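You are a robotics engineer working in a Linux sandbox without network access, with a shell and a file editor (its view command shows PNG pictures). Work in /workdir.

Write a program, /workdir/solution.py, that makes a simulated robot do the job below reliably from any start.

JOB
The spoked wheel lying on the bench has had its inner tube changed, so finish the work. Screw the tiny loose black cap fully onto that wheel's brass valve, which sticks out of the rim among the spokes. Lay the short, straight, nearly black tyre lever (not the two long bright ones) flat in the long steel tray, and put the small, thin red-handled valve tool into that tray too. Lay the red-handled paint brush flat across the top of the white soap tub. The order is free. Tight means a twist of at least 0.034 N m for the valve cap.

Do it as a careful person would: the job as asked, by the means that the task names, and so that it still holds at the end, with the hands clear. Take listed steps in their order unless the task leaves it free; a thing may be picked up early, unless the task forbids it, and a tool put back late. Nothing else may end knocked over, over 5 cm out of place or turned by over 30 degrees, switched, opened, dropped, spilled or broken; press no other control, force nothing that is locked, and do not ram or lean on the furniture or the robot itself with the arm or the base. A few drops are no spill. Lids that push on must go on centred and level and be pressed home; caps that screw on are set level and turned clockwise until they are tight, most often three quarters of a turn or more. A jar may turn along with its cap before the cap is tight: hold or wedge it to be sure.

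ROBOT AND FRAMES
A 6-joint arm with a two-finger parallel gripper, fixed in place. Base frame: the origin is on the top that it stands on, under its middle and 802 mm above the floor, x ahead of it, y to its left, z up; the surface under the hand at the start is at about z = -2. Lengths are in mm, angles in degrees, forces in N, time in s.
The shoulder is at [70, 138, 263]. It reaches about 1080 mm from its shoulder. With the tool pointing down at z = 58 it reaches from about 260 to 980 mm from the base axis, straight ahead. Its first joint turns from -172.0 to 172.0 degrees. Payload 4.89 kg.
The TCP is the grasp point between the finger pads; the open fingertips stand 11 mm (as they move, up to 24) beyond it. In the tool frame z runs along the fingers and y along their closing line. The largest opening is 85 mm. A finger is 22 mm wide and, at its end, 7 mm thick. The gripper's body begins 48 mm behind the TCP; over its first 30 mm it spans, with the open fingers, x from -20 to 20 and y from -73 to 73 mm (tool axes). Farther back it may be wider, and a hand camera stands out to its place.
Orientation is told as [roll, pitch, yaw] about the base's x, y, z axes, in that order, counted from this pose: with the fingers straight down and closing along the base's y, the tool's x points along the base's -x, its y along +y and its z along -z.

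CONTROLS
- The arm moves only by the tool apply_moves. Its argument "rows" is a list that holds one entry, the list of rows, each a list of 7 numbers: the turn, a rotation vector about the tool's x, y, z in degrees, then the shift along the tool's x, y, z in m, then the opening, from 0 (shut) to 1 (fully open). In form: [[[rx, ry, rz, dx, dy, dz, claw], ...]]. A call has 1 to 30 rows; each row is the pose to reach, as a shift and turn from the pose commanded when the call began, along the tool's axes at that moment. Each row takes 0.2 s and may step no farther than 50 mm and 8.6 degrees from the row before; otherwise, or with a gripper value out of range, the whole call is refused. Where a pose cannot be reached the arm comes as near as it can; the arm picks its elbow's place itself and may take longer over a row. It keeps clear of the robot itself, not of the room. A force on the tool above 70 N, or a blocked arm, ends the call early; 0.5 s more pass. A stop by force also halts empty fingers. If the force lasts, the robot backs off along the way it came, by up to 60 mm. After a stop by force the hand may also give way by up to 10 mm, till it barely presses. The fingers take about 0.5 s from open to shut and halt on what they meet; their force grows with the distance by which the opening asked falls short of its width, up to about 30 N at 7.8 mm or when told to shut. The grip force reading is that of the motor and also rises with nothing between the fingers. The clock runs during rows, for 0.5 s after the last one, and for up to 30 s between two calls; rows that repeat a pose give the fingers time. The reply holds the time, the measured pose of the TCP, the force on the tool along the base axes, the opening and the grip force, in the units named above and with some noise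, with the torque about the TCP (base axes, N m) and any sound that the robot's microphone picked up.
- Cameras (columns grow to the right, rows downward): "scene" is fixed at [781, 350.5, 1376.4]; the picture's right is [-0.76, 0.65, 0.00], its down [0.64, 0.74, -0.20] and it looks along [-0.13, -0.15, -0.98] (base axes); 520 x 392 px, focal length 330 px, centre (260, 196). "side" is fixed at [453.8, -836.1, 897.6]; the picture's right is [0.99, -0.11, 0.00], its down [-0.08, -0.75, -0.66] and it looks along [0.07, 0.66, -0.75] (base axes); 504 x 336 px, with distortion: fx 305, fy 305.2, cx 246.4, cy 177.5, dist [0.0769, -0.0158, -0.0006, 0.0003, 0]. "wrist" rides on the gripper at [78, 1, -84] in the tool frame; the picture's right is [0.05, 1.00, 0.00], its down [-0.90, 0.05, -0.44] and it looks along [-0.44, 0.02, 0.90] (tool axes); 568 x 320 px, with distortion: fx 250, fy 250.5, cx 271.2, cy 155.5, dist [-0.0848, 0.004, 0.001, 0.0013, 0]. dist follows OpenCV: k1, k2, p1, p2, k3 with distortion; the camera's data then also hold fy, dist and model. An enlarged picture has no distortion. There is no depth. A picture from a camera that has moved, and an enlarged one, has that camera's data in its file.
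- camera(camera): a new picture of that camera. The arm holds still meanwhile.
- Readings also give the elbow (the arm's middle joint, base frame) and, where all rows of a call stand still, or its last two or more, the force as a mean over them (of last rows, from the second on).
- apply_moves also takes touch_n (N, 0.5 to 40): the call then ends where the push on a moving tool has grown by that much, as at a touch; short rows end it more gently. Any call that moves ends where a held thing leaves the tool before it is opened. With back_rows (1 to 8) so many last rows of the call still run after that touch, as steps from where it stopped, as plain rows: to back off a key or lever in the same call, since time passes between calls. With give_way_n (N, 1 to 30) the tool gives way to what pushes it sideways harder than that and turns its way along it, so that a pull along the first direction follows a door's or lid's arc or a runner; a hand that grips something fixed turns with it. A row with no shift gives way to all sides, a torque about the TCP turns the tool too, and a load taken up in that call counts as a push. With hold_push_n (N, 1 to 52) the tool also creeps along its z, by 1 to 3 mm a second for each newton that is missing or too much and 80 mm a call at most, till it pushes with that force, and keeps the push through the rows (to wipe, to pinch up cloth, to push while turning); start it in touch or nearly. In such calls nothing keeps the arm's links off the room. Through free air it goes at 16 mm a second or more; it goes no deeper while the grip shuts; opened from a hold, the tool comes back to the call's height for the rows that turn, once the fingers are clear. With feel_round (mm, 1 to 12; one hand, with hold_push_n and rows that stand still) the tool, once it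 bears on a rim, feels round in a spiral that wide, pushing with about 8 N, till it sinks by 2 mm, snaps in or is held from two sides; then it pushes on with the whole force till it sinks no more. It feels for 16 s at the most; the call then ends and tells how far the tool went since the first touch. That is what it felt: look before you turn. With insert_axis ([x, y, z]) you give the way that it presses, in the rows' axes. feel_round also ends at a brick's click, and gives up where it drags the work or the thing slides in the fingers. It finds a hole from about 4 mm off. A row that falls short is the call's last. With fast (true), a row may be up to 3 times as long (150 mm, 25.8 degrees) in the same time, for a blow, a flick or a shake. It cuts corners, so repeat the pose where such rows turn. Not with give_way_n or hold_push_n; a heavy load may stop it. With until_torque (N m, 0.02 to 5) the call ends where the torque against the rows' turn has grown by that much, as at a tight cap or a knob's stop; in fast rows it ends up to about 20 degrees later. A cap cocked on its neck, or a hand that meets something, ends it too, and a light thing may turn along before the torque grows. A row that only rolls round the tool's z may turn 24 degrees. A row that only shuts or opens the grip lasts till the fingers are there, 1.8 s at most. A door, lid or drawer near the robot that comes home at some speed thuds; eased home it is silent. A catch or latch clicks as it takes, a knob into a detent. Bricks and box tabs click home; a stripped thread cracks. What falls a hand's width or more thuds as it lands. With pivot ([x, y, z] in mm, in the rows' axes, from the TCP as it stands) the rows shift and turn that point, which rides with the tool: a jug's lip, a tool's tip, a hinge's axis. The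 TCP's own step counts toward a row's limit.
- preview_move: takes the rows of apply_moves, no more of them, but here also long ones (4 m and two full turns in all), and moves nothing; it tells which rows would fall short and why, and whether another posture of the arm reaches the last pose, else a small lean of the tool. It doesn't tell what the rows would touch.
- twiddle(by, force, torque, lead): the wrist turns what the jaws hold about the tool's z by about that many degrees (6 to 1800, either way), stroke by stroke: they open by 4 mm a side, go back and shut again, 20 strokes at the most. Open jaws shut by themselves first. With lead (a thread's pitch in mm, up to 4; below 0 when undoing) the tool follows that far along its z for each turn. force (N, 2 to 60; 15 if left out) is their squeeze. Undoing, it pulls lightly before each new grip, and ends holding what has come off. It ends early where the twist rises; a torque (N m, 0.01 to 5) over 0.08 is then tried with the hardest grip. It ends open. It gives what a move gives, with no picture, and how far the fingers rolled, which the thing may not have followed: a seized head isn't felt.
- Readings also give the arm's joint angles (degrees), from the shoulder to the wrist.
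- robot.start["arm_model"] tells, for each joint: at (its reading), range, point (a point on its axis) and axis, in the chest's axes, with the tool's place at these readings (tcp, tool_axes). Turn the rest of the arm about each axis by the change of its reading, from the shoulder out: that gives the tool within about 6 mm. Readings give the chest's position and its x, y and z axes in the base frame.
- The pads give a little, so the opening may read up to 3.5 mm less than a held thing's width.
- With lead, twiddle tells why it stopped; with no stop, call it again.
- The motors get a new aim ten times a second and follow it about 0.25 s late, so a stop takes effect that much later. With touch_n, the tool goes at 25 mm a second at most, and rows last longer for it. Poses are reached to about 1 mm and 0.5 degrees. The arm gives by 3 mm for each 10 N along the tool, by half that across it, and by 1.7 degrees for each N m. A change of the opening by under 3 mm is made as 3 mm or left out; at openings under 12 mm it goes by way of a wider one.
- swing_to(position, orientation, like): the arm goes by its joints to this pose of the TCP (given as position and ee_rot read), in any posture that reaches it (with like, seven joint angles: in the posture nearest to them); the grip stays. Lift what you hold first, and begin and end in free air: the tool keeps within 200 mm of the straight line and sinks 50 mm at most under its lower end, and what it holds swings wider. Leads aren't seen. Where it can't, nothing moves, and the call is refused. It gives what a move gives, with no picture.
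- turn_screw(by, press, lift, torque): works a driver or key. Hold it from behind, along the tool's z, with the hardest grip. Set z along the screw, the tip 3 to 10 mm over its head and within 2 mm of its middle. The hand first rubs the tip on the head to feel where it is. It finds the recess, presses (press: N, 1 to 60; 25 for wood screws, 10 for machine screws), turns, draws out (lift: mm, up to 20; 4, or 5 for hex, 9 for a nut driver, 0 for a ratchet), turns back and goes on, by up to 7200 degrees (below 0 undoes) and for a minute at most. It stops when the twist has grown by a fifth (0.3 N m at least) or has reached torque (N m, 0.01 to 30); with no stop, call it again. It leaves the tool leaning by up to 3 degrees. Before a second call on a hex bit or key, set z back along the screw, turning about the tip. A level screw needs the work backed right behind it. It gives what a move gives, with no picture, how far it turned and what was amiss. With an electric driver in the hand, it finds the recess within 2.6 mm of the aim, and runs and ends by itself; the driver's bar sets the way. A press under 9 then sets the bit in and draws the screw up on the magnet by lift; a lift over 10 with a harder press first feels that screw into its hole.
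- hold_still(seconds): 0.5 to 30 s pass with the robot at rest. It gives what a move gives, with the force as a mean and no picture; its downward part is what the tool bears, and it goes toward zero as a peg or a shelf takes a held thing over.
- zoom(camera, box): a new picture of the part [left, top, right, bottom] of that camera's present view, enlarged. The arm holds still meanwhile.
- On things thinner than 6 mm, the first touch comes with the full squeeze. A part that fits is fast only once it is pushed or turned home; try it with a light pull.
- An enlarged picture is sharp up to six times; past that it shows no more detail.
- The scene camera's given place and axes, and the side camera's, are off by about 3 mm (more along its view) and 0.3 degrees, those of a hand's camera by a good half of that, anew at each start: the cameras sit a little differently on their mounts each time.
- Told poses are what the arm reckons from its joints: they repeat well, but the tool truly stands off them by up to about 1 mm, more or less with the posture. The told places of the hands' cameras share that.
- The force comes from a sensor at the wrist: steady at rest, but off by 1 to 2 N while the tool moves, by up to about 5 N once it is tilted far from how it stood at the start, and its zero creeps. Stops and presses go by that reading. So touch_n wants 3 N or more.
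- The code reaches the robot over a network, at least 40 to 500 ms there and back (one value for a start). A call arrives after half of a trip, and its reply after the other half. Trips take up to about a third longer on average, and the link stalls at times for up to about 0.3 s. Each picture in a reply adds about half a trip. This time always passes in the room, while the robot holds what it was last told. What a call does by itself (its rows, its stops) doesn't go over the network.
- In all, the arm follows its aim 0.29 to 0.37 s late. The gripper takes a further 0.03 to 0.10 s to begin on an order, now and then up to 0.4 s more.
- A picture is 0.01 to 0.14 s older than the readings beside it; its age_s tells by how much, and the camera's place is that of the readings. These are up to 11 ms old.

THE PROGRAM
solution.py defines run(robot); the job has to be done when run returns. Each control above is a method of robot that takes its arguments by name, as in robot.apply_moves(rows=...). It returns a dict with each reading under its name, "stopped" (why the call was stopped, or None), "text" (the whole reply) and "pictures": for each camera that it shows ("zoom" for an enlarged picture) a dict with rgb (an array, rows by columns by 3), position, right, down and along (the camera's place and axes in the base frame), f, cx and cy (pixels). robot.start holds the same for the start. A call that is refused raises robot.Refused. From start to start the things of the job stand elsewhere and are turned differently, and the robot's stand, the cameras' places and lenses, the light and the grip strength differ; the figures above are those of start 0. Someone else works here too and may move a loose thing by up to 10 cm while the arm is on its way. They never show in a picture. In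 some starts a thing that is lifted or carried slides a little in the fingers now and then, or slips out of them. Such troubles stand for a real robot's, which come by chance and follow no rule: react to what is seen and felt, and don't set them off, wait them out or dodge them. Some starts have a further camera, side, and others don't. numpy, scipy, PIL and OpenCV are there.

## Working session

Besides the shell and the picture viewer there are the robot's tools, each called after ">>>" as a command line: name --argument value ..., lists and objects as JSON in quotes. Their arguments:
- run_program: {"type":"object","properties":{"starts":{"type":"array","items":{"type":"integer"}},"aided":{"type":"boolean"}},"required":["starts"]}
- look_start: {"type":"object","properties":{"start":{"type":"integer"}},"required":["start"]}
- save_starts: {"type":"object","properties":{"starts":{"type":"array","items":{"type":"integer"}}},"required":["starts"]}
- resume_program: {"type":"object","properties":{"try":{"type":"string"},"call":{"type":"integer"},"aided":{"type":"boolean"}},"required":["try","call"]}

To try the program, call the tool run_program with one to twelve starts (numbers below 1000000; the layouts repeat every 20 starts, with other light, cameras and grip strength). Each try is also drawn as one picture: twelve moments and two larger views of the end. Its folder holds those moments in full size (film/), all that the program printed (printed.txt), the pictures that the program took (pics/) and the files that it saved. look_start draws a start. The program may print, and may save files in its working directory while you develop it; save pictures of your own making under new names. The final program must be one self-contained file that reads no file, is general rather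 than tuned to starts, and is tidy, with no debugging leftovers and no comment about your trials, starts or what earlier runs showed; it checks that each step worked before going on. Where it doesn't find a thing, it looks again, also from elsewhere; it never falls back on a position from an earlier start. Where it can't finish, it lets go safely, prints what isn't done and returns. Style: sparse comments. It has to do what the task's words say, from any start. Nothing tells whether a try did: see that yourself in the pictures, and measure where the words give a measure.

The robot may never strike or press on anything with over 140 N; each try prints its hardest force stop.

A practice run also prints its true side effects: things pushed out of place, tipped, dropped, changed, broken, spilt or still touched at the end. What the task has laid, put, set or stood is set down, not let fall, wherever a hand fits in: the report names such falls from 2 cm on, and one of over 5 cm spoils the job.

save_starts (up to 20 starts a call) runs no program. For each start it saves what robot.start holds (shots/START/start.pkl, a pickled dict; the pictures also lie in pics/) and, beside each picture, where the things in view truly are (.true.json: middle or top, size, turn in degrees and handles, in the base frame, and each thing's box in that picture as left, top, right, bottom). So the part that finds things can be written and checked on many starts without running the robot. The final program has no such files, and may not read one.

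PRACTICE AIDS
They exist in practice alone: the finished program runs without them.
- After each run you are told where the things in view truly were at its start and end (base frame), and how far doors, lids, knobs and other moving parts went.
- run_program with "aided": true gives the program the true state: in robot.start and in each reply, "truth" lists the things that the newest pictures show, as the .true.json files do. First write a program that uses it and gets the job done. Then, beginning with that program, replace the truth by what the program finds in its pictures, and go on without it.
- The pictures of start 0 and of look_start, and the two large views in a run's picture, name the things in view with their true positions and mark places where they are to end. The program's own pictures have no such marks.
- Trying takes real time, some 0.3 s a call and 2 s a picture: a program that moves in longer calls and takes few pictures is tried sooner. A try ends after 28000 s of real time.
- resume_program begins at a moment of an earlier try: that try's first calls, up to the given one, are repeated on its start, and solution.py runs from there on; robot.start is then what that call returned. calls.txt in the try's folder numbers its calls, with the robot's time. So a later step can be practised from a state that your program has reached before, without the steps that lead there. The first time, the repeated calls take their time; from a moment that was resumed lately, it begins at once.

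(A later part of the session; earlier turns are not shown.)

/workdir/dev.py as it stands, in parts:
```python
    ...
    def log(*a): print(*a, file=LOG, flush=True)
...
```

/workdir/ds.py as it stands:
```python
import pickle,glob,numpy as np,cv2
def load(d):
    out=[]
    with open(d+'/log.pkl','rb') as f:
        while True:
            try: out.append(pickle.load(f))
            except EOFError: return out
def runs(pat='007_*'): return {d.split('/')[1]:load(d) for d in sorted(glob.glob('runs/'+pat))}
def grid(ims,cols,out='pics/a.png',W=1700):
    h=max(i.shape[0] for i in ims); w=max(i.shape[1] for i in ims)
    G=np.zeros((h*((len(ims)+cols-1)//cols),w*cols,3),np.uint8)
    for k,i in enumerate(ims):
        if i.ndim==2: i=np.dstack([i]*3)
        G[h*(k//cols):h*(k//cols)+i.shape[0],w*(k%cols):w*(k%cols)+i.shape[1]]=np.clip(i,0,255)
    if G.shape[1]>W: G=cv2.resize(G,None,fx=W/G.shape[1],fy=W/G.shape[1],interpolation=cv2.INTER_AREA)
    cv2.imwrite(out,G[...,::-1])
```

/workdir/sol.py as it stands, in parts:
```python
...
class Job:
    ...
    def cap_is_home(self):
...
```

>>> run_program --starts '[40,41,42,55]'

```text
start 40: the program ran to its end; ended at 392 s after 179 calls; force stops 0; side effects: none; picture: runs/010_start40/film.png
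truly, at the start (base frame, mm): worn tyre lever middle [594.0, -49.0, 111.0], turned 44.0 degrees; steel tray top [1118.0, 190.0, 2.0], turned 40.0 degrees; rear wheel middle [449.0, -188.0, 71.0], turned 44.0 degrees; red valve tool middle [773.0, -107.0, 4.0], turned 130.0 degrees; long steel tray middle [1118.0, 190.0, 23.0], turned 40.0 degrees; soap brush middle [743.0, 258.0, 6.0], turned -132.0 degrees; tyre soap tub middle [319.0, 247.0, 15.0], turned 129.0 degrees; impact socket middle [488.0, 429.0, 200.0], turned to -0.0 degrees (shut 0.0, open 360.0); impact wrench direction switch middle [389.0, 391.0, 165.0], slid to 0.0 (shut 0.0, open 8.0); impact wrench trigger middle [416.0, 404.0, 153.0], slid to -0.0 (shut 0.0, open 7.0); cordless impact wrench middle [393.0, 396.0, 142.0], turned 19.0 degrees; second length of the rear tyre bead middle [500.0, 39.0, 94.0], turned to -0.0 degrees (shut 0.0, open 85.0); third length of the rear tyre bead middle [409.0, 41.0, 94.0], turned to -0.0 degrees (shut 0.0, open 85.0); first length of the rear tyre bead middle [583.0, 3.0, 94.0], turned to -0.0 degrees (shut 0.0, open 85.0); fourth length of the rear tyre bead middle [324.0, 9.0, 94.0], turned to -0.0 degrees (shut 0.0, open 85.0); battery pack middle [384.0, 393.0, 25.0], turned 19.0 degrees
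truly, at the end (base frame, mm): worn tyre lever middle [594.0, -49.0, 111.0], turned 44.0 degrees; steel tray top [1118.0, 190.0, 2.0], turned 40.0 degrees; rear wheel middle [449.0, -188.0, 71.0], turned 44.0 degrees; red valve tool middle [1068.0, 145.0, 14.0], turned 39.0 degrees; long steel tray middle [1118.0, 190.0, 23.0], turned 40.0 degrees; soap brush middle [322.0, 240.0, 40.0], turned 128.0 degrees; tyre soap tub middle [319.0, 247.0, 15.0], turned 129.0 degrees; eighth length of the rear tyre bead middle [253.0, -312.0, 94.0], turned to -0.0 degrees (shut 0.0, open 85.0); ninth length of the rear tyre bead middle [316.0, -378.0, 94.0], turned to -0.0 degrees (shut 0.0, open 85.0); seventh length of the rear tyre bead middle [220.0, -228.0, 94.0], turned to -0.0 degrees (shut 0.0, open 85.0); tenth length of the rear tyre bead middle [399.0, -415.0, 94.0], turned to -0.0 degrees (shut 0.0, open 85.0); long tyre lever middle [55.0, -398.0, 2.0], turned 136.0 degrees; wooden bearer middle [261.0, -367.0, 13.0], turned 44.0 degrees; long tyre lever middle [18.0, -438.0, 2.0], turned 131.0 degrees; sixth length of the rear tyre bead middle [222.0, -137.0, 94.0], turned to -0.0 degrees (shut 0.0, open 85.0)
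truly, parts that move: impact socket turns from 0 (shut) to 360 (open) degrees: -0 at the start, -0 to -0 on the way, -0 at the end; impact wrench direction switch slides from 0 (shut) to 8 (open) mm: 0 at the start, 0 to 0 on the way, 0 at the end; impact wrench trigger slides from 0 (shut) to 7 (open) mm: -0 at the start, -0 to -0 on the way, -0 at the end; second length of the rear tyre bead turns from 0 (shut) to 85 (open) degrees: -0 at the start, -0 to -0 on the way, -0 at the end; third length of the rear tyre bead turns from 0 (shut) to 85 (open) degrees: -0 at the start, -0 to -0 on the way, -0 at the end; first length of the rear tyre bead turns from 0 (shut) to 85 (open) degrees: -0 at the start, -0 to -0 on the way, -0 at the end; fourth length of the rear tyre bead turns from 0 (shut) to 85 (open) degrees: -0 at the start, -0 to -0 on the way, -0 at the end; eighth length of the rear tyre bead turns from 0 (shut) to 85 (open) degrees: -0 at the start, -0 to -0 on the way, -0 at the end
Trouble: the arm was held up.
Trouble: something is in the way of the tyre lever.
Trouble: something is in the way of the tyre lever.
Trouble: something is in the way of the tyre lever.

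start 41: the program crashed; ended at 484 s after 211 calls; force stops 0; side effects: soap brush was dropped, not set down; soap brush was let fall 21 cm into its place; picture: runs/010_start41/film.png
truly, at the start (base frame, mm): worn tyre lever middle [455.0, 307.0, 106.0], turned 86.0 degrees; steel tray top [733.0, 806.0, -4.0], turned 90.0 degrees; rear wheel middle [442.0, 107.0, 66.0], turned 86.0 degrees; red valve tool middle [633.0, 456.0, -2.0], turned 26.0 degrees; long steel tray middle [733.0, 806.0, 17.0], turned 90.0 degrees; soap brush middle [352.0, 726.0, 1.0], turned -95.0 degrees; tyre soap tub middle [113.0, 302.0, 10.0], turned 13.0 degrees; impact wrench direction switch middle [72.0, 445.0, 160.0], slid to 0.0 (shut 0.0, open 8.0); cordless impact wrench middle [65.0, 446.0, 136.0], turned 138.0 degrees; impact socket middle [-10.0, 513.0, 195.0], turned to -0.0 degrees (shut 0.0, open 360.0); battery pack middle [72.0, 439.0, 19.0], turned 138.0 degrees; second length of the rear tyre bead middle [326.0, 308.0, 90.0], turned to -0.0 degrees (shut 0.0, open 85.0); third length of the rear tyre bead middle [258.0, 248.0, 90.0], turned to -0.0 degrees (shut 0.0, open 85.0); battery pack middle [62.0, 733.0, 65.0], turned 86.0 degrees; first length of the rear tyre bead middle [412.0, 337.0, 90.0], turned to -0.0 degrees (shut 0.0, open 85.0); battery charger middle [87.0, 731.0, 15.0], turned 86.0 degrees
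truly, at the end (base frame, mm): worn tyre lever middle [455.0, 307.0, 106.0], turned 86.0 degrees; steel tray top [733.0, 806.0, -4.0], turned 90.0 degrees; rear wheel middle [442.0, 107.0, 66.0], turned 86.0 degrees; red valve tool middle [730.0, 715.0, 8.0], turned -100.0 degrees; long steel tray middle [733.0, 806.0, 17.0], turned 90.0 degrees; soap brush middle [170.0, 400.0, 0.0], turned 98.0 degrees; tyre soap tub middle [113.0, 302.0, 10.0], turned 13.0 degrees; impact wrench direction switch middle [72.0, 445.0, 160.0], slid to 0.0 (shut 0.0, open 8.0); cordless impact wrench middle [65.0, 446.0, 136.0], turned 138.0 degrees; second length of the rear tyre bead middle [326.0, 308.0, 90.0], turned to -0.0 degrees (shut 0.0, open 85.0); third length of the rear tyre bead middle [257.0, 248.0, 90.0], turned to -0.0 degrees (shut 0.0, open 85.0); impact socket middle [-10.0, 513.0, 195.0], turned to 0.0 degrees (shut 0.0, open 360.0); first length of the rear tyre bead middle [412.0, 337.0, 90.0], turned to -0.0 degrees (shut 0.0, open 85.0); fourth length of the rear tyre bead middle [217.0, 167.0, 90.0], turned to -0.0 degrees (shut 0.0, open 85.0); battery pack middle [72.0, 439.0, 19.0], turned 138.0 degrees; sixteenth length of the rear tyre bead middle [502.0, 331.0, 90.0], turned to -0.0 degrees (shut 0.0, open 85.0)
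truly, parts that move: impact wrench direction switch slides from 0 (shut) to 8 (open) mm: 0 at the start, 0 to 0 on the way, 0 at the end; impact socket turns from 0 (shut) to 360 (open) degrees: -0 at the start, -0 to -0 on the way, 0 at the end; second length of the rear tyre bead turns from 0 (shut) to 85 (open) degrees: -0 at the start, -0 to -0 on the way, -0 at the end; third length of the rear tyre bead turns from 0 (shut) to 85 (open) degrees: -0 at the start, -0 to -0 on the way, -0 at the end; first length of the rear tyre bead turns from 0 (shut) to 85 (open) degrees: -0 at the start, -0 to -0 on the way, -0 at the end; ninth length of the rear tyre bead turns from 0 (shut) to 85 (open) degrees: -0 at the start, -0 to -0 on the way, -0 at the end; eighth length of the rear tyre bead turns from 0 (shut) to 85 (open) degrees: -0 at the start, -0 to -0 on the way, -0 at the end; tenth length of the rear tyre bead turns from 0 (shut) to 85 (open) degrees: -0 at the start, -0 to -0 on the way, -0 at the end
Trouble: the arm was held up.
Trouble: the arm was held up.
Trouble: the arm was held up.
Trouble: the arm was held up.
Trouble: the arm was held up.
Trouble: there is no clear way for the arm.
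Trouble: there is no clear way for the arm.
Trouble: there is no clear way for the arm.
Trouble: there is no clear way for the arm.
Traceback (most recent call last):
  File "solution.py", line 1278, in run
    _run(robot)
    ~~~~^^^^^^^
  File "solution.py", line 1227, in run
    job.survey(-55)
    ~~~~~~~~~~^^^^^
  File "solution.py", line 1263, in g
    try: r = f(*a, **k)
             ~^^^^^^^^^
  File "solution.py", line 887, in survey
    self.travel(upright(SHOULDER + 470 * heading(np.clip(angle, -90, 90)) + UP * 120, 0))
    ~~~~~~~~~~~^^^^^^^^^^^^^^^^^^^^^^^^^^^^^^^^^^^^^^^^^^^^^^^^^^^^^^^^^^^^^^^^^^^^^^^^^^
  File "solution.py", line 876, in travel
    self.arm.move(*self.room.route(self.arm.aim, goal, self.arm.balls()), step=22 if self.arm.held else 32)
                   ~~~~~~~~~~~~~~~^^^^^^^^^^^^^^^^^^^^^^^^^^^^^^^^^^^^^^
  File "solution.py", line 717, in route
    raise OutOfReach("there is no clear way for the arm")
<run_path>.OutOfReach: there is no clear way for the arm

start 42: the program ran to its end; ended at 662 s after 278 calls; force stops 0; side effects: none; picture: runs/010_start42/film.png
truly, at the start (base frame, mm): worn tyre lever middle [614.0, -6.0, 108.0], turned 45.0 degrees; steel tray top [1043.0, 122.0, 0.0], turned 55.0 degrees; rear wheel middle [473.0, -149.0, 68.0], turned 45.0 degrees; red valve tool middle [865.0, -125.0, 2.0], turned -7.0 degrees; long steel tray middle [1043.0, 122.0, 21.0], turned 55.0 degrees; soap brush middle [872.0, 437.0, 4.0], turned -128.0 degrees; tyre soap tub middle [307.0, 187.0, 13.0], turned 54.0 degrees; second length of the rear tyre bead middle [517.0, 80.0, 92.0], turned to -0.0 degrees (shut 0.0, open 85.0); first length of the rear tyre bead middle [601.0, 45.0, 92.0],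 turned to -0.0 degrees (shut 0.0, open 85.0); third length of the rear tyre bead middle [427.0, 79.0, 92.0], turned to -0.0 degrees (shut 0.0, open 85.0); sixteenth length of the rear tyre bead middle [666.0, -19.0, 92.0], turned to -0.0 degrees (shut 0.0, open 85.0); fourth length of the rear tyre bead middle [343.0, 44.0, 92.0], turned to -0.0 degrees (shut 0.0, open 85.0); sprocket nut middle [473.0, -110.0, 121.0], turned 45.0 degrees; sprocket nut middle [512.0, -148.0, 121.0], turned 45.0 degrees; fifteenth length of the rear tyre bead middle [701.0, -102.0, 92.0], turned to -0.0 degrees (shut 0.0, open 85.0); rear sprocket middle [473.0, -149.0, 114.0], turned 45.0 degrees
truly, at the end (base frame, mm): worn tyre lever middle [992.0, 92.0, 10.0], turned 55.0 degrees; steel tray top [1043.0, 122.0, 0.0], turned 55.0 degrees; rear wheel middle [473.0, -149.0, 68.0], turned 45.0 degrees; red valve tool middle [983.0, 45.0, 12.0], turned -133.0 degrees; long steel tray middle [1043.0, 122.0, 21.0], turned 55.0 degrees; soap brush middle [302.0, 185.0, 38.0], turned 54.0 degrees; tyre soap tub middle [307.0, 187.0, 13.0], turned 54.0 degrees; ninth length of the rear tyre bead middle [345.0, -343.0, 92.0], turned to -0.0 degrees (shut 0.0, open 85.0); eighth length of the rear tyre bead middle [280.0, -279.0, 92.0], turned to -0.0 degrees (shut 0.0, open 85.0); tenth length of the rear tyre bead middle [428.0, -377.0, 92.0], turned to -0.0 degrees (shut 0.0, open 85.0); seventh length of the rear tyre bead middle [245.0, -195.0, 92.0], turned to -0.0 degrees (shut 0.0, open 85.0); wooden bearer middle [290.0, -333.0, 10.0], turned 45.0 degrees; long tyre lever middle [42.0, -399.0, 0.0], turned 135.0 degrees; long tyre lever middle [75.0, -346.0, 0.0], turned 135.0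 degrees
truly, parts that move: second length of the rear tyre bead turns from 0 (shut) to 85 (open) degrees: -0 at the start, -0 to -0 on the way, -0 at the end; first length of the rear tyre bead turns from 0 (shut) to 85 (open) degrees: -0 at the start, -0 to -0 on the way, -0 at the end; third length of the rear tyre bead turns from 0 (shut) to 85 (open) degrees: -0 at the start, -0 to -0 on the way, -0 at the end; sixteenth length of the rear tyre bead turns from 0 (shut) to 85 (open) degrees: -0 at the start, -0 to -0 on the way, -0 at the end; fourth length of the rear tyre bead turns from 0 (shut) to 85 (open) degrees: -0 at the start, -0 to -0 on the way, -0 at the end; fifteenth length of the rear tyre bead turns from 0 (shut) to 85 (open) degrees: -0 at the start, -0 to -0 on the way, -0 at the end; ninth length of the rear tyre bead turns from 0 (shut) to 85 (open) degrees: -0 at the start, -0 to -0 on the way, -0 at the end; eighth length of the rear tyre bead turns from 0 (shut) to 85 (open) degrees: -0 at the start, -0 to -0 on the way, -0 at the end
Trouble: something is in the way of the tyre lever.
Trouble: something is in the way of the tyre lever.

start 55: the program ran to its end; ended at 410 s after 184 calls; force stops 0; side effects: none; picture: runs/010_start55/film.png
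truly, at the start (base frame, mm): worn tyre lever middle [608.0, -52.0, 106.0], turned 43.0 degrees; steel tray top [1000.0, 49.0, -5.0], turned -137.0 degrees; rear wheel middle [460.0, -188.0, 66.0], turned 43.0 degrees; long steel tray middle [1000.0, 49.0, 16.0], turned -137.0 degrees; soap brush middle [752.0, 194.0, 0.0], turned 64.0 degrees; tyre soap tub middle [242.0, 341.0, 9.0], turned 171.0 degrees; sprocket nut middle [499.0, -190.0, 119.0], turned 43.0 degrees; sprocket nut middle [458.0, -227.0, 119.0], turned 43.0 degrees; rear sprocket middle [460.0, -188.0, 112.0], turned 43.0 degrees; sprocket nut middle [461.0, -149.0, 119.0], turned 43.0 degrees; fourteenth length of the rear tyre bead middle [686.0, -243.0, 90.0], turned to -0.0 degrees (shut 0.0, open 85.0); thirteenth length of the rear tyre bead middle [647.0, -325.0, 90.0], turned to -0.0 degrees (shut 0.0, open 85.0); sprocket nut middle [421.0, -186.0, 119.0], turned 43.0 degrees; fifteenth length of the rear tyre bead middle [690.0, -152.0, 90.0], turned to -0.0 degrees (shut 0.0, open 85.0); twelfth length of the rear tyre bead middle [581.0, -387.0, 90.0], turned to -0.0 degrees (shut 0.0, open 85.0); sixteenth length of the rear tyre bead middle [659.0, -67.0, 90.0], turned to -0.0 degrees (shut 0.0, open 85.0)
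truly, at the end (base frame, mm): worn tyre lever middle [978.0, -16.0, 10.0], turned 47.0 degrees; steel tray top [1000.0, 49.0, -5.0], turned -137.0 degrees; rear wheel middle [460.0, -188.0, 66.0], turned 43.0 degrees; red valve tool middle [969.0, 27.0, 1.0], turned -134.0 degrees; long steel tray middle [1000.0, 49.0, 16.0], turned -137.0 degrees; soap brush middle [239.0, 347.0, 34.0], turned -98.0 degrees; tyre soap tub middle [241.0, 341.0, 9.0], turned 171.0 degrees; eighth length of the rear tyre bead middle [261.0, -309.0, 90.0], turned to -0.0 degrees (shut 0.0, open 85.0); ninth length of the rear tyre bead middle [322.0, -375.0, 90.0], turned to -0.0 degrees (shut 0.0, open 85.0); seventh length of the rear tyre bead middle [230.0, -223.0, 90.0], turned to -0.0 degrees (shut 0.0, open 85.0); tenth length of the rear tyre bead middle [405.0, -414.0, 90.0], turned to -0.0 degrees (shut 0.0, open 85.0); long tyre lever middle [62.0, -390.0, -4.0], turned 135.0 degrees; long tyre lever middle [32.0, -417.0, -4.0], turned 133.0 degrees; wooden bearer middle [268.0, -364.0, 7.0], turned 43.0 degrees
truly, parts that move: fourteenth length of the rear tyre bead turns from 0 (shut) to 85 (open) degrees: -0 at the start, -0 to -0 on the way, -0 at the end; thirteenth length of the rear tyre bead turns from 0 (shut) to 85 (open) degrees: -0 at the start, -0 to -0 on the way, -0 at the end; fifteenth length of the rear tyre bead turns from 0 (shut) to 85 (open) degrees: -0 at the start, -0 to -0 on the way, -0 at the end; twelfth length of the rear tyre bead turns from 0 (shut) to 85 (open) degrees: -0 at the start, -0 to -0 on the way, -0 at the end; sixteenth length of the rear tyre bead turns from 0 (shut) to 85 (open) degrees: -0 at the start, -0 to -0 on the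 way, -0 at the end; eighth length of the rear tyre bead turns from 0 (shut) to 85 (open) degrees: -0 at the start, -0 to -0 on the way, -0 at the end; ninth length of the rear tyre bead turns from 0 (shut) to 85 (open) degrees: -0 at the start, -0 to -0 on the way, -0 at the end; seventh length of the rear tyre bead turns from 0 (shut) to 85 (open) degrees: -0 at the start, -0 to -0 on the way, -0 at the end
Trouble: the arm was held up.
```

```bash
cd /workdir && cat > tr.sh <<'E'
#!/bin/sh
# troubles with context
n=${2:-3}
grep -v " pic \|sight\|in_scene" runs/$1/log.txt | awk '/^!!/{if(p)next;p=1;print;next}{p=0;print}' | grep -B$n -E '^!!' | cut -c1-${3:-190}
E
chmod +x tr.sh; for s in 40 55; do echo == $s; ./tr.sh 010_start$s 3 | head -16; done; echo == 41; ./tr.sh 010_start41 2; echo == 42; ./tr.sh 010_start42 3 | head -5
```

```text
== 40
    #32 apply_m 19  [843.3, 164.4, 103.3] [0.0, -26.8, 43.0] F [0.0, 0.3, 1.0] o 85.2  
    #33 apply_m 3  [842.8, 165.0, 103.2] [-0.1, -26.7, 43.2] F [-0.3, -0.1, 1.1] o 29.1  
    #34 apply_m 5  [866.3, 180.3, 55.1] [-0.9, -26.2, 43.4] F [-2.0, -10.1, 17.9] o 29.1  
!! approach the arm was held up
--
  still_there (tyre lever, 3) -> True
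  approach (tyre lever) -> (H[-28.5   0.   27.3] z[ 50   0 -87], 12)
    #45 apply_m 9 {'touch_n': 3.5} [677.1, 291.3, 61.7] [0.1, -28.9, 51.2] F [-0.1, 0.0, 2.8] o 29.1 STOP row 9: touch 
!! take something is in the way of the tyre lever
--
  still_there (tyre lever, 3) -> True
  approach (tyre lever) -> (H[-28.5   0.   27.3] z[ 50   0 -87], 12)
    #62 apply_m 9 {'touch_n': 3.5} [675.7, 287.8, 61.9] [-0.1, -26.1, 52.2] F [0.4, 0.0, 3.0] o 28.8 STOP row 9: touch 
!! take something is in the way of the tyre lever
--
  still_there (tyre lever, 3) -> True
== 55
>> lay (brush, soap tub)
>> locate (soap tub)
    #134 apply_m 30  [345.5, 480.0, 297.6] [11.0, -0.5, -26.2] F [0.2, -0.1, -0.5] o 50.8  
!! examine the arm was held up
== 41
    #33 apply_m 24  [85.1, -418.5, 241.7] [0.1, 0.1, 152.8] F [0.0, -0.4, 0.0] o 85.3  
    #35 apply_m 26  [72.7, -410.4, 247.6] [0.1, -0.1, -144.3] F [0.3, -0.1, 0.1] o 85.3  
!! examine the arm was held up
--
    #36 apply_m 13  [423.7, -301.0, 382.8] [-0.1, 0.3, -56.2] F [-0.2, 0.2, 0.1] o 85.3  
    #47 apply_m 24  [70.3, -415.6, 268.8] [0.0, 0.1, 160.3] F [0.5, -0.3, 0.4] o 85.3  
!! examine the arm was held up
--
    #48 apply_m 20  [423.6, -296.2, 382.4] [0.0, 0.4, -55.5] F [-0.1, 0.0, 0.1] o 85.3  
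    #59 apply_m 24  [69.9, -415.4, 268.9] [0.1, 0.0, 160.7] F [0.1, 0.2, 0.1] o 85.3  
!! examine the arm was held up
--
    #60 apply_m 20  [424.1, -295.5, 383.4] [-0.2, 0.2, -55.5] F [-0.1, -0.3, 0.1] o 85.3  
    #71 apply_m 24  [70.5, -415.0, 268.7] [-0.3, 0.3, 160.9] F [0.0, 0.0, 0.0] o 85.3  
!! examine the arm was held up
--
>> locate (valve cap)
    #72 apply_m 30  [687.2, 118.5, 143.2] [-0.1, -0.1, -80.0] F [-0.1, 0.0, -0.1] o 85.3  
!! examine the arm was held up
--
  settle (soap tub, (., .)) -> True
  examine (soap tub, [108.4 301.3  -7.1  12.8   0. ]) -> True
!! lay there is no clear way for the arm
--
  settle (soap tub, (., .)) -> True
  examine (soap tub, [114.2 302.8  -7.1  13.1   0. ]) -> True
!! lay there is no clear way for the arm
>> recover ()
    #210 apply_m 9  [208.7, 382.9, 286.4] [11.3, 10.6, -52.6] F [-0.5, -0.3, -0.7] o 50.7  
!! recover there is no clear way for the arm
--
>> locate (brush)
>> survey (-55)
!! survey there is no clear way for the arm
>> recover ()
!! recover there is no clear way for the arm
--
>> locate (brush)
>> survey (-55)
!! survey there is no clear way for the arm
>> recover ()
!! recover there is no clear way for the arm
>> survey (-55)
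!! survey there is no clear way for the arm
== 42
  still_there (tyre lever, 3) -> True
  approach (tyre lever) -> (H[-25.4   0.   27. ] z[ 26   0 -97], 12)
    #61 apply_m 9 {'touch_n': 3.5} [852.7, 194.3, 57.2] [0.1, 3.9, 35.8] F [1.0, -0.4, 1.2] o 28.8 STOP row 9: touch 
!! take something is in the way of the tyre lever
--
```

```bash
cd /workdir && sed -n '/>> fit_cap/,/cap_is_home/p' runs/010_start40/log.txt | grep -v " pic " | cut -c1-900
```

```text
>> fit_cap ()
>> take (valve cap)
    #75 apply_m 3  [643.1, 240.8, 123.6] [0.0, -27.8, 54.3] F [0.3, -0.2, 0.5] o 85.2  
>> locate (valve cap)
    #76 apply_m 9  [780.2, 16.6, 116.6] [0.4, -0.1, 41.0] F [-0.3, 0.2, 0.2] o 85.2  
  sight (valve cap, .) -> [734.3 -32.9  -4.1   0.    0. ]
    #78 apply_m 5  [702.9, 94.5, 87.2] [-0.1, 0.0, 46.4] F [0.0, 0.2, 0.1] o 85.2  
  sight (valve cap, .) -> [734.3 -32.3  -4.1   0.    0. ]
  fit valve cap2 -> (0.90, [734.4 -32.9  -4.9   0.    0. ])
  fit valve cap2 -> (0.90, [734.4 -32.9  -4.8   0.    0. ])
  fit valve cap2 -> (0.90, [734.2 -32.7  -4.1   0.    0. ])
  settle (valve cap, (., .)) -> True
  examine (valve cap, [730.1 -31.2  -4.1   0.    0. ]) -> True
  plan_grip (valve cap) -> (H[ 0.  0. 25.] z[   0    0 -100], 12.50)
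    #80 apply_m 25  [734.8, -32.5, 130.8] [0.0, 0.1, -134.9] F [0.0, 0.5, -0.4] o 85.2  
    #81 apply_m 3  [734.8, -32.5, 130.7] [0.1, 0.0, -134.9] F [0.0, 0.4, -0.5] o 29.1  
    #82 apply_m 5  [734.7, -32.5, 65.9] [0.0, 0.0, -134.9] F [-0.4, 0.0, 0.3] o 29.1  
  still_there (valve cap, 3) -> True
  approach (valve cap) -> (H[ 0.  0. 25.] z[   0    0 -100], 12.50)
    #84 apply_m 9 {'touch_n': 3.5} [734.2, -33.4, 30.8] [0.0, 0.0, -134.9] F [-0.1, 0.1, 0.3] o 29.1  
    #85 apply_m 16 {'touch_n': 3.5} [734.8, -33.2, 20.8] [0.0, 0.0, -134.9] F [0.1, 0.3, 0.2] o 29.1 STOP row 12: touch 
  fit valve cap1 -> (0.71, [734.2 -31.8  -2.6   0.    0. ])
    #87 apply_m 1  [733.9, -31.6, 25.7] [0.0, 0.0, -134.9] F [-0.2, 0.0, -0.2] o 29.1  
    #88 apply_m 3  [733.9, -31.6, 25.8] [0.0, 0.0, -134.9] F [-0.3, -0.1, -0.2] o 12.1  
  draw_from_under_tyre () -> None
    #89 apply_m 4  [734.1, -31.5, 40.8] [0.0, 0.0, -134.9] F [-0.1, 0.2, -0.6] o 12.1  
    #90 apply_m 6  [733.8, -31.3, 106.0] [0.0, 0.0, -134.9] F [-0.1, 0.3, -0.2] o 12.1  
    #91 apply_m 16  [576.4, -301.3, 171.1] [-0.1, -0.1, -43.6] F [0.2, 0.3, 0.0] o 12.1  
  over_valve () -> None
    #93 apply_m 7 {'touch_n': 3.5} [577.0, -301.5, 144.6] [-0.1, -0.1, -43.1] F [0.4, 0.3, -0.1] o 12.1  
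    #94 apply_m 17 {'touch_n': 3.5} [577.1, -301.8, 137.7] [-0.1, -0.1, -43.1] F [-0.3, 0.0, 0.6] o 12.1 STOP row 11: touch 
    #96 apply_m 5 {'hold_push_n': 6, 'feel_round': 4} [577.8, -302.2, 133.0] [0.1, -0.4, -43.1] F [1.0, -1.2, 0.5] o 12.1 STOP row 5: it sank and bears again, or is held from two sides t: 177.5|position: [577.8, -302.2, 133.0]|ee_rot: [0.1, -0.4, -43.1]|wrist_force: [1.0, -1.2, 0.5]|mean force: [-0.2, 0.23, 5.37]|wrist_torque: [0.01, 0.01, -0.01]|opening: 12.1|grasp_force: 72.3|joint angles: [-43.2, 27.3, 0.0, 105.5, 133.2, 89.9, -0.1]|elbow: [207.1, -128.0, 641.1]|joints allow a turn about the tool's z of: [170.0, -170.0]|the tool went since the first touch: [0.8, -0.5, -4.6]|chest position: [-0.0, -0.1, 262.9]|chest axes: [[1.0, 0.0, 0.0], [0.0, 1.0, 0.0], [0.0, 0.0, 1.0]]|stopped in row 5: it sank and bears again, or is held from two sides; the commanded pose is now the measured one
    #98 apply_m 8 {'hold_push_n': 4} [577.7, -302.3, 132.8] [0.2, 0.0, -106.9] F [-1.1, 1.1, 5.2] o 12.1  
    #99 apply_m 3  [577.7, -302.2, 132.8] [0.2, 0.0, -106.9] F [0.1, 0.6, 0.3] o 20.5  
    #100 apply_m 1  [577.9, -302.2, 131.2] [0.2, 0.0, -106.9] F [0.0, 0.0, 0.3] o 20.5  
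  seat_cap () -> None
    #101 twiddle  {'by': 1080, 'force': 20, 'torque': 0.06, 'lead': 0.8} [577.7, -301.8, 128.5] [0.2, -1.1, -57.0] F [0.0, -0.1, 0.3] o 17.7 STOP t the wrist rose to the torque asked for t: 239.5|position: [577.7, -301.8, 128.5]|ee_rot: [0.2, -1.1, -57.0]|wrist_force: [0.0, -0.1, 0.3]|mean force: [0.05, -0.01, 0.15]|wrist_torque: [0.02, -0.01, -0.01]|opening: 17.7|grasp_force: 0.0|joint angles: [-43.1, 27.5, 0.0, 106.2, 134.9, 90.1, 13.8]|elbow: [208.1, -129.0, 640.1]|chest position: [-0.0, -0.1, 262.9]|chest axes: [[1.0, 0.0, 0.0], [0.0, 1.0, 0.0], [0.0, 0.0, 1.0]]|fingers rolled: 657.0|strokes: 7|stopped: the twist at the wrist rose to the torque asked for
    #102 twiddle  {'by': 1080, 'force': 20, 'torque': 0.06, 'lead': 0.8} [577.7, -301.7, 128.6] [0.1, -1.1, -59.0] F [0.1, -0.3, 0.0] o 18.9 STOP t the wrist rose to the torque asked for t: 251.1|position: [577.7, -301.7, 128.6]|ee_rot: [0.1, -1.1, -59.0]|wrist_force: [0.1, -0.3, 0.0]|mean force: [0.16, 0.05, -0.08]|wrist_torque: [0.04, 0.02, -0.01]|opening: 18.9|grasp_force: 0.0|joint angles: [-43.1, 27.6, 0.0, 106.2, 134.8, 90.2, 15.9]|elbow: [208.1, -129.0, 640.1]|chest position: [-0.0, -0.1, 262.9]|chest axes: [[1.0, 0.0, 0.0], [0.0, 1.0, 0.0], [0.0, 0.0, 1.0]]|fingers rolled: 1.0|strokes: 2|stopped: the twist at the wrist rose to the torque asked for
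  tighten_cap () -> None
    #103 apply_m 5  [577.4, -301.5, 168.5] [0.1, -1.1, -59.0] F [-0.3, 0.0, -0.2] o 18.9  
    #104 apply_m 3  [577.5, -301.6, 168.5] [0.1, -1.1, -58.9] F [-0.1, 0.0, -0.5] o 85.2  
    #105 apply_m 12  [576.8, -302.3, 172.9] [-0.1, -0.2, 26.4] F [0.1, 0.0, -0.5] o 85.2  
    #107 apply_m 19  [577.0, -302.2, 172.4] [-0.1, 0.0, -113.3] F [-0.2, -0.2, -0.2] o 85.2  
  fit valve cap2 -> (0.95, [ 578.1 -302.4  101.3    0.     0. ])
  cap_is_home () -> True
```

```bash
cd /workdir && cat > capl.sh <<'E'
#!/bin/sh
for d in runs/$1_*; do echo "$d $(grep -oE 'since the first touch: [^|]*|fingers rolled: [^|]*|cap_is_home.*|END.*' $d/log.txt | sed 's/since the first touch/sank/; s/fingers //' | tr '\n' ' ') $(grep -B1 cap_is_home $d/log.txt | grep -o '(0.*' | tr '\n' ' ')"; done
E
chmod +x capl.sh; ./capl.sh 010; cat > s1.py <<'E'
from t0 import *
ims=[]
for k in (40,41,42,55):
    L=load('runs/010_start%d'%k)
    for l in L:
        if l['stack'][-2] in('take','over_valve','seat_cap','cap_is_home'): ims.append(cv2.resize(l['pic']['rgb'],(284,160)))
grid(ims,6)
E
python s1.py; for s in 40 42 55; do grep -E "lower|lies_right|plan_grip|>> lay" runs/010_start$s/log.txt | cut -c1-100 | tail -13; done
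```

```text
runs/010_start40 sank: [0.8, -0.5, -4.6] rolled: 657.0 rolled: 1.0 cap_is_home () -> True END cpu 16 calls [179, 67] valve [ 577.6 -302.4  107.4] bench -4.089878956080042 [ 0.1  0.2  2.9 -0.1 -0.1  0. ]  (0.95, [ 578.1 -302.4  101.3    0.     0. ]) 
runs/010_start41 rolled: 655.0 rolled: 1.0 cap_is_home () -> True  (0.97, [614.5 110.2  98.3   0.    0. ]) 
runs/010_start42 sank: [0.8, -0.6, -4.7] rolled: 659.0 rolled: 1.0 cap_is_home () -> False END cpu 32 calls [278, 117] valve [ 604.8 -258.4  106.1] bench -5.399332968835054 [ 1.3 -0.4  2.9 -0.  -0.1  0. ]  (0.96, [ 604.9 -259.1  101.     0.     0. ]) 
runs/010_start55 rolled: 654.0 rolled: 1.0 cap_is_home () -> True END cpu 15 calls [184, 64] valve [ 586.4 -303.8  102.7] bench -8.822806869965447 [ 2.3  2.   2.1 -0.1  0.  -0. ]  (0.97, [ 586.8 -304.    97.     0.     0. ]) 
  plan_grip (tyre lever) -> (H[-28.5   0.   27.3] z[ 50   0 -87], 12)
  plan_grip (tyre lever) -> (H[-28.5   0.   27.3] z[ 50   0 -87], 12)
  plan_grip (tyre lever) -> (H[-28.5   0.   27.3] z[ 50   0 -87], 12)
  plan_grip (tyre lever) -> (H[-28.5   0.   27.3] z[ 50   0 -87], 12)
  plan_grip (valve cap) -> (H[ 0.  0. 25.] z[   0    0 -100], 12.50)
  plan_grip (valve tool) -> (H[-22.5   2.5  29.8] z[ 50 -11 -86], 13)
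>> lay (valve tool, tray)
  lower (H[1047.1  129.6   35.6] z[ 45  24 -86]) -> 2.26
  lies_right (valve tool, tray) -> True
  plan_grip (brush) -> (H[34.   0.  21.9] z[   0    0 -100], 50)
>> lay (brush, soap tub)
  lower (H[300.8 268.8  53.5] z[   0    0 -100]) -> 1.37
  lies_right (brush, soap tub) -> True
  lower (H[974.1  66.   28.9] z[ 15  21 -97]) -> 4.95
  lies_right (tyre lever, tray) -> True
  plan_grip (valve cap) -> (H[ 0.  0. 25.] z[   0    0 -100], 12.50)
  plan_grip (valve tool) -> (H[ 1.7 -2.9 28.7] z[-13  12 -98], 13)
>> lay (valve tool, tray)
  lower (H[984.4  43.   34.1] z[ 17   4 -98]) -> 15.54
  lower (H[993.   36.6  34.1] z[ 16   7 -98]) -> 21.54
  lower (H[988.3  40.2  34.1] z[ 17   4 -98]) -> 17.84
  lies_right (valve tool, tray) -> True
  plan_grip (brush) -> (H[35.3  0.  23.2] z[-13   0 -99], 50)
>> lay (brush, soap tub)
  lower (H[321.6 213.2  52.8] z[ -8 -11 -99]) -> 0.92
  lies_right (brush, soap tub) -> True
  lies_right (tyre lever, tray) -> True
  plan_grip (valve cap) -> (H[ 0.  0. 25.] z[   0    0 -100], 12.50)
  plan_grip (valve tool) -> (H[40.4  0.  27.1] z[-50   0 -87], 3)
>> lay (valve tool, tray)
  lower (H[941.3  -5.5  32.3] z[ 37  34 -87]) -> -5.10
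  lies_right (valve tool, tray) -> True
  plan_grip (brush) -> (H[34.   0.  21.9] z[   0    0 -100], 50)
>> lay (brush, soap tub)
  lower (H[766.1 223.7  13. ] z[   0    0 -100], [ 0.  0. -1.]) -> 0.10
  plan_grip (brush) -> (H[34.   0.  21.9] z[   0    0 -100], 50)
>> lay (brush, soap tub)
  lower (H[234.2 313.8  48.6] z[   0    0 -100]) -> 0.20
  lies_right (brush, soap tub) -> True
```

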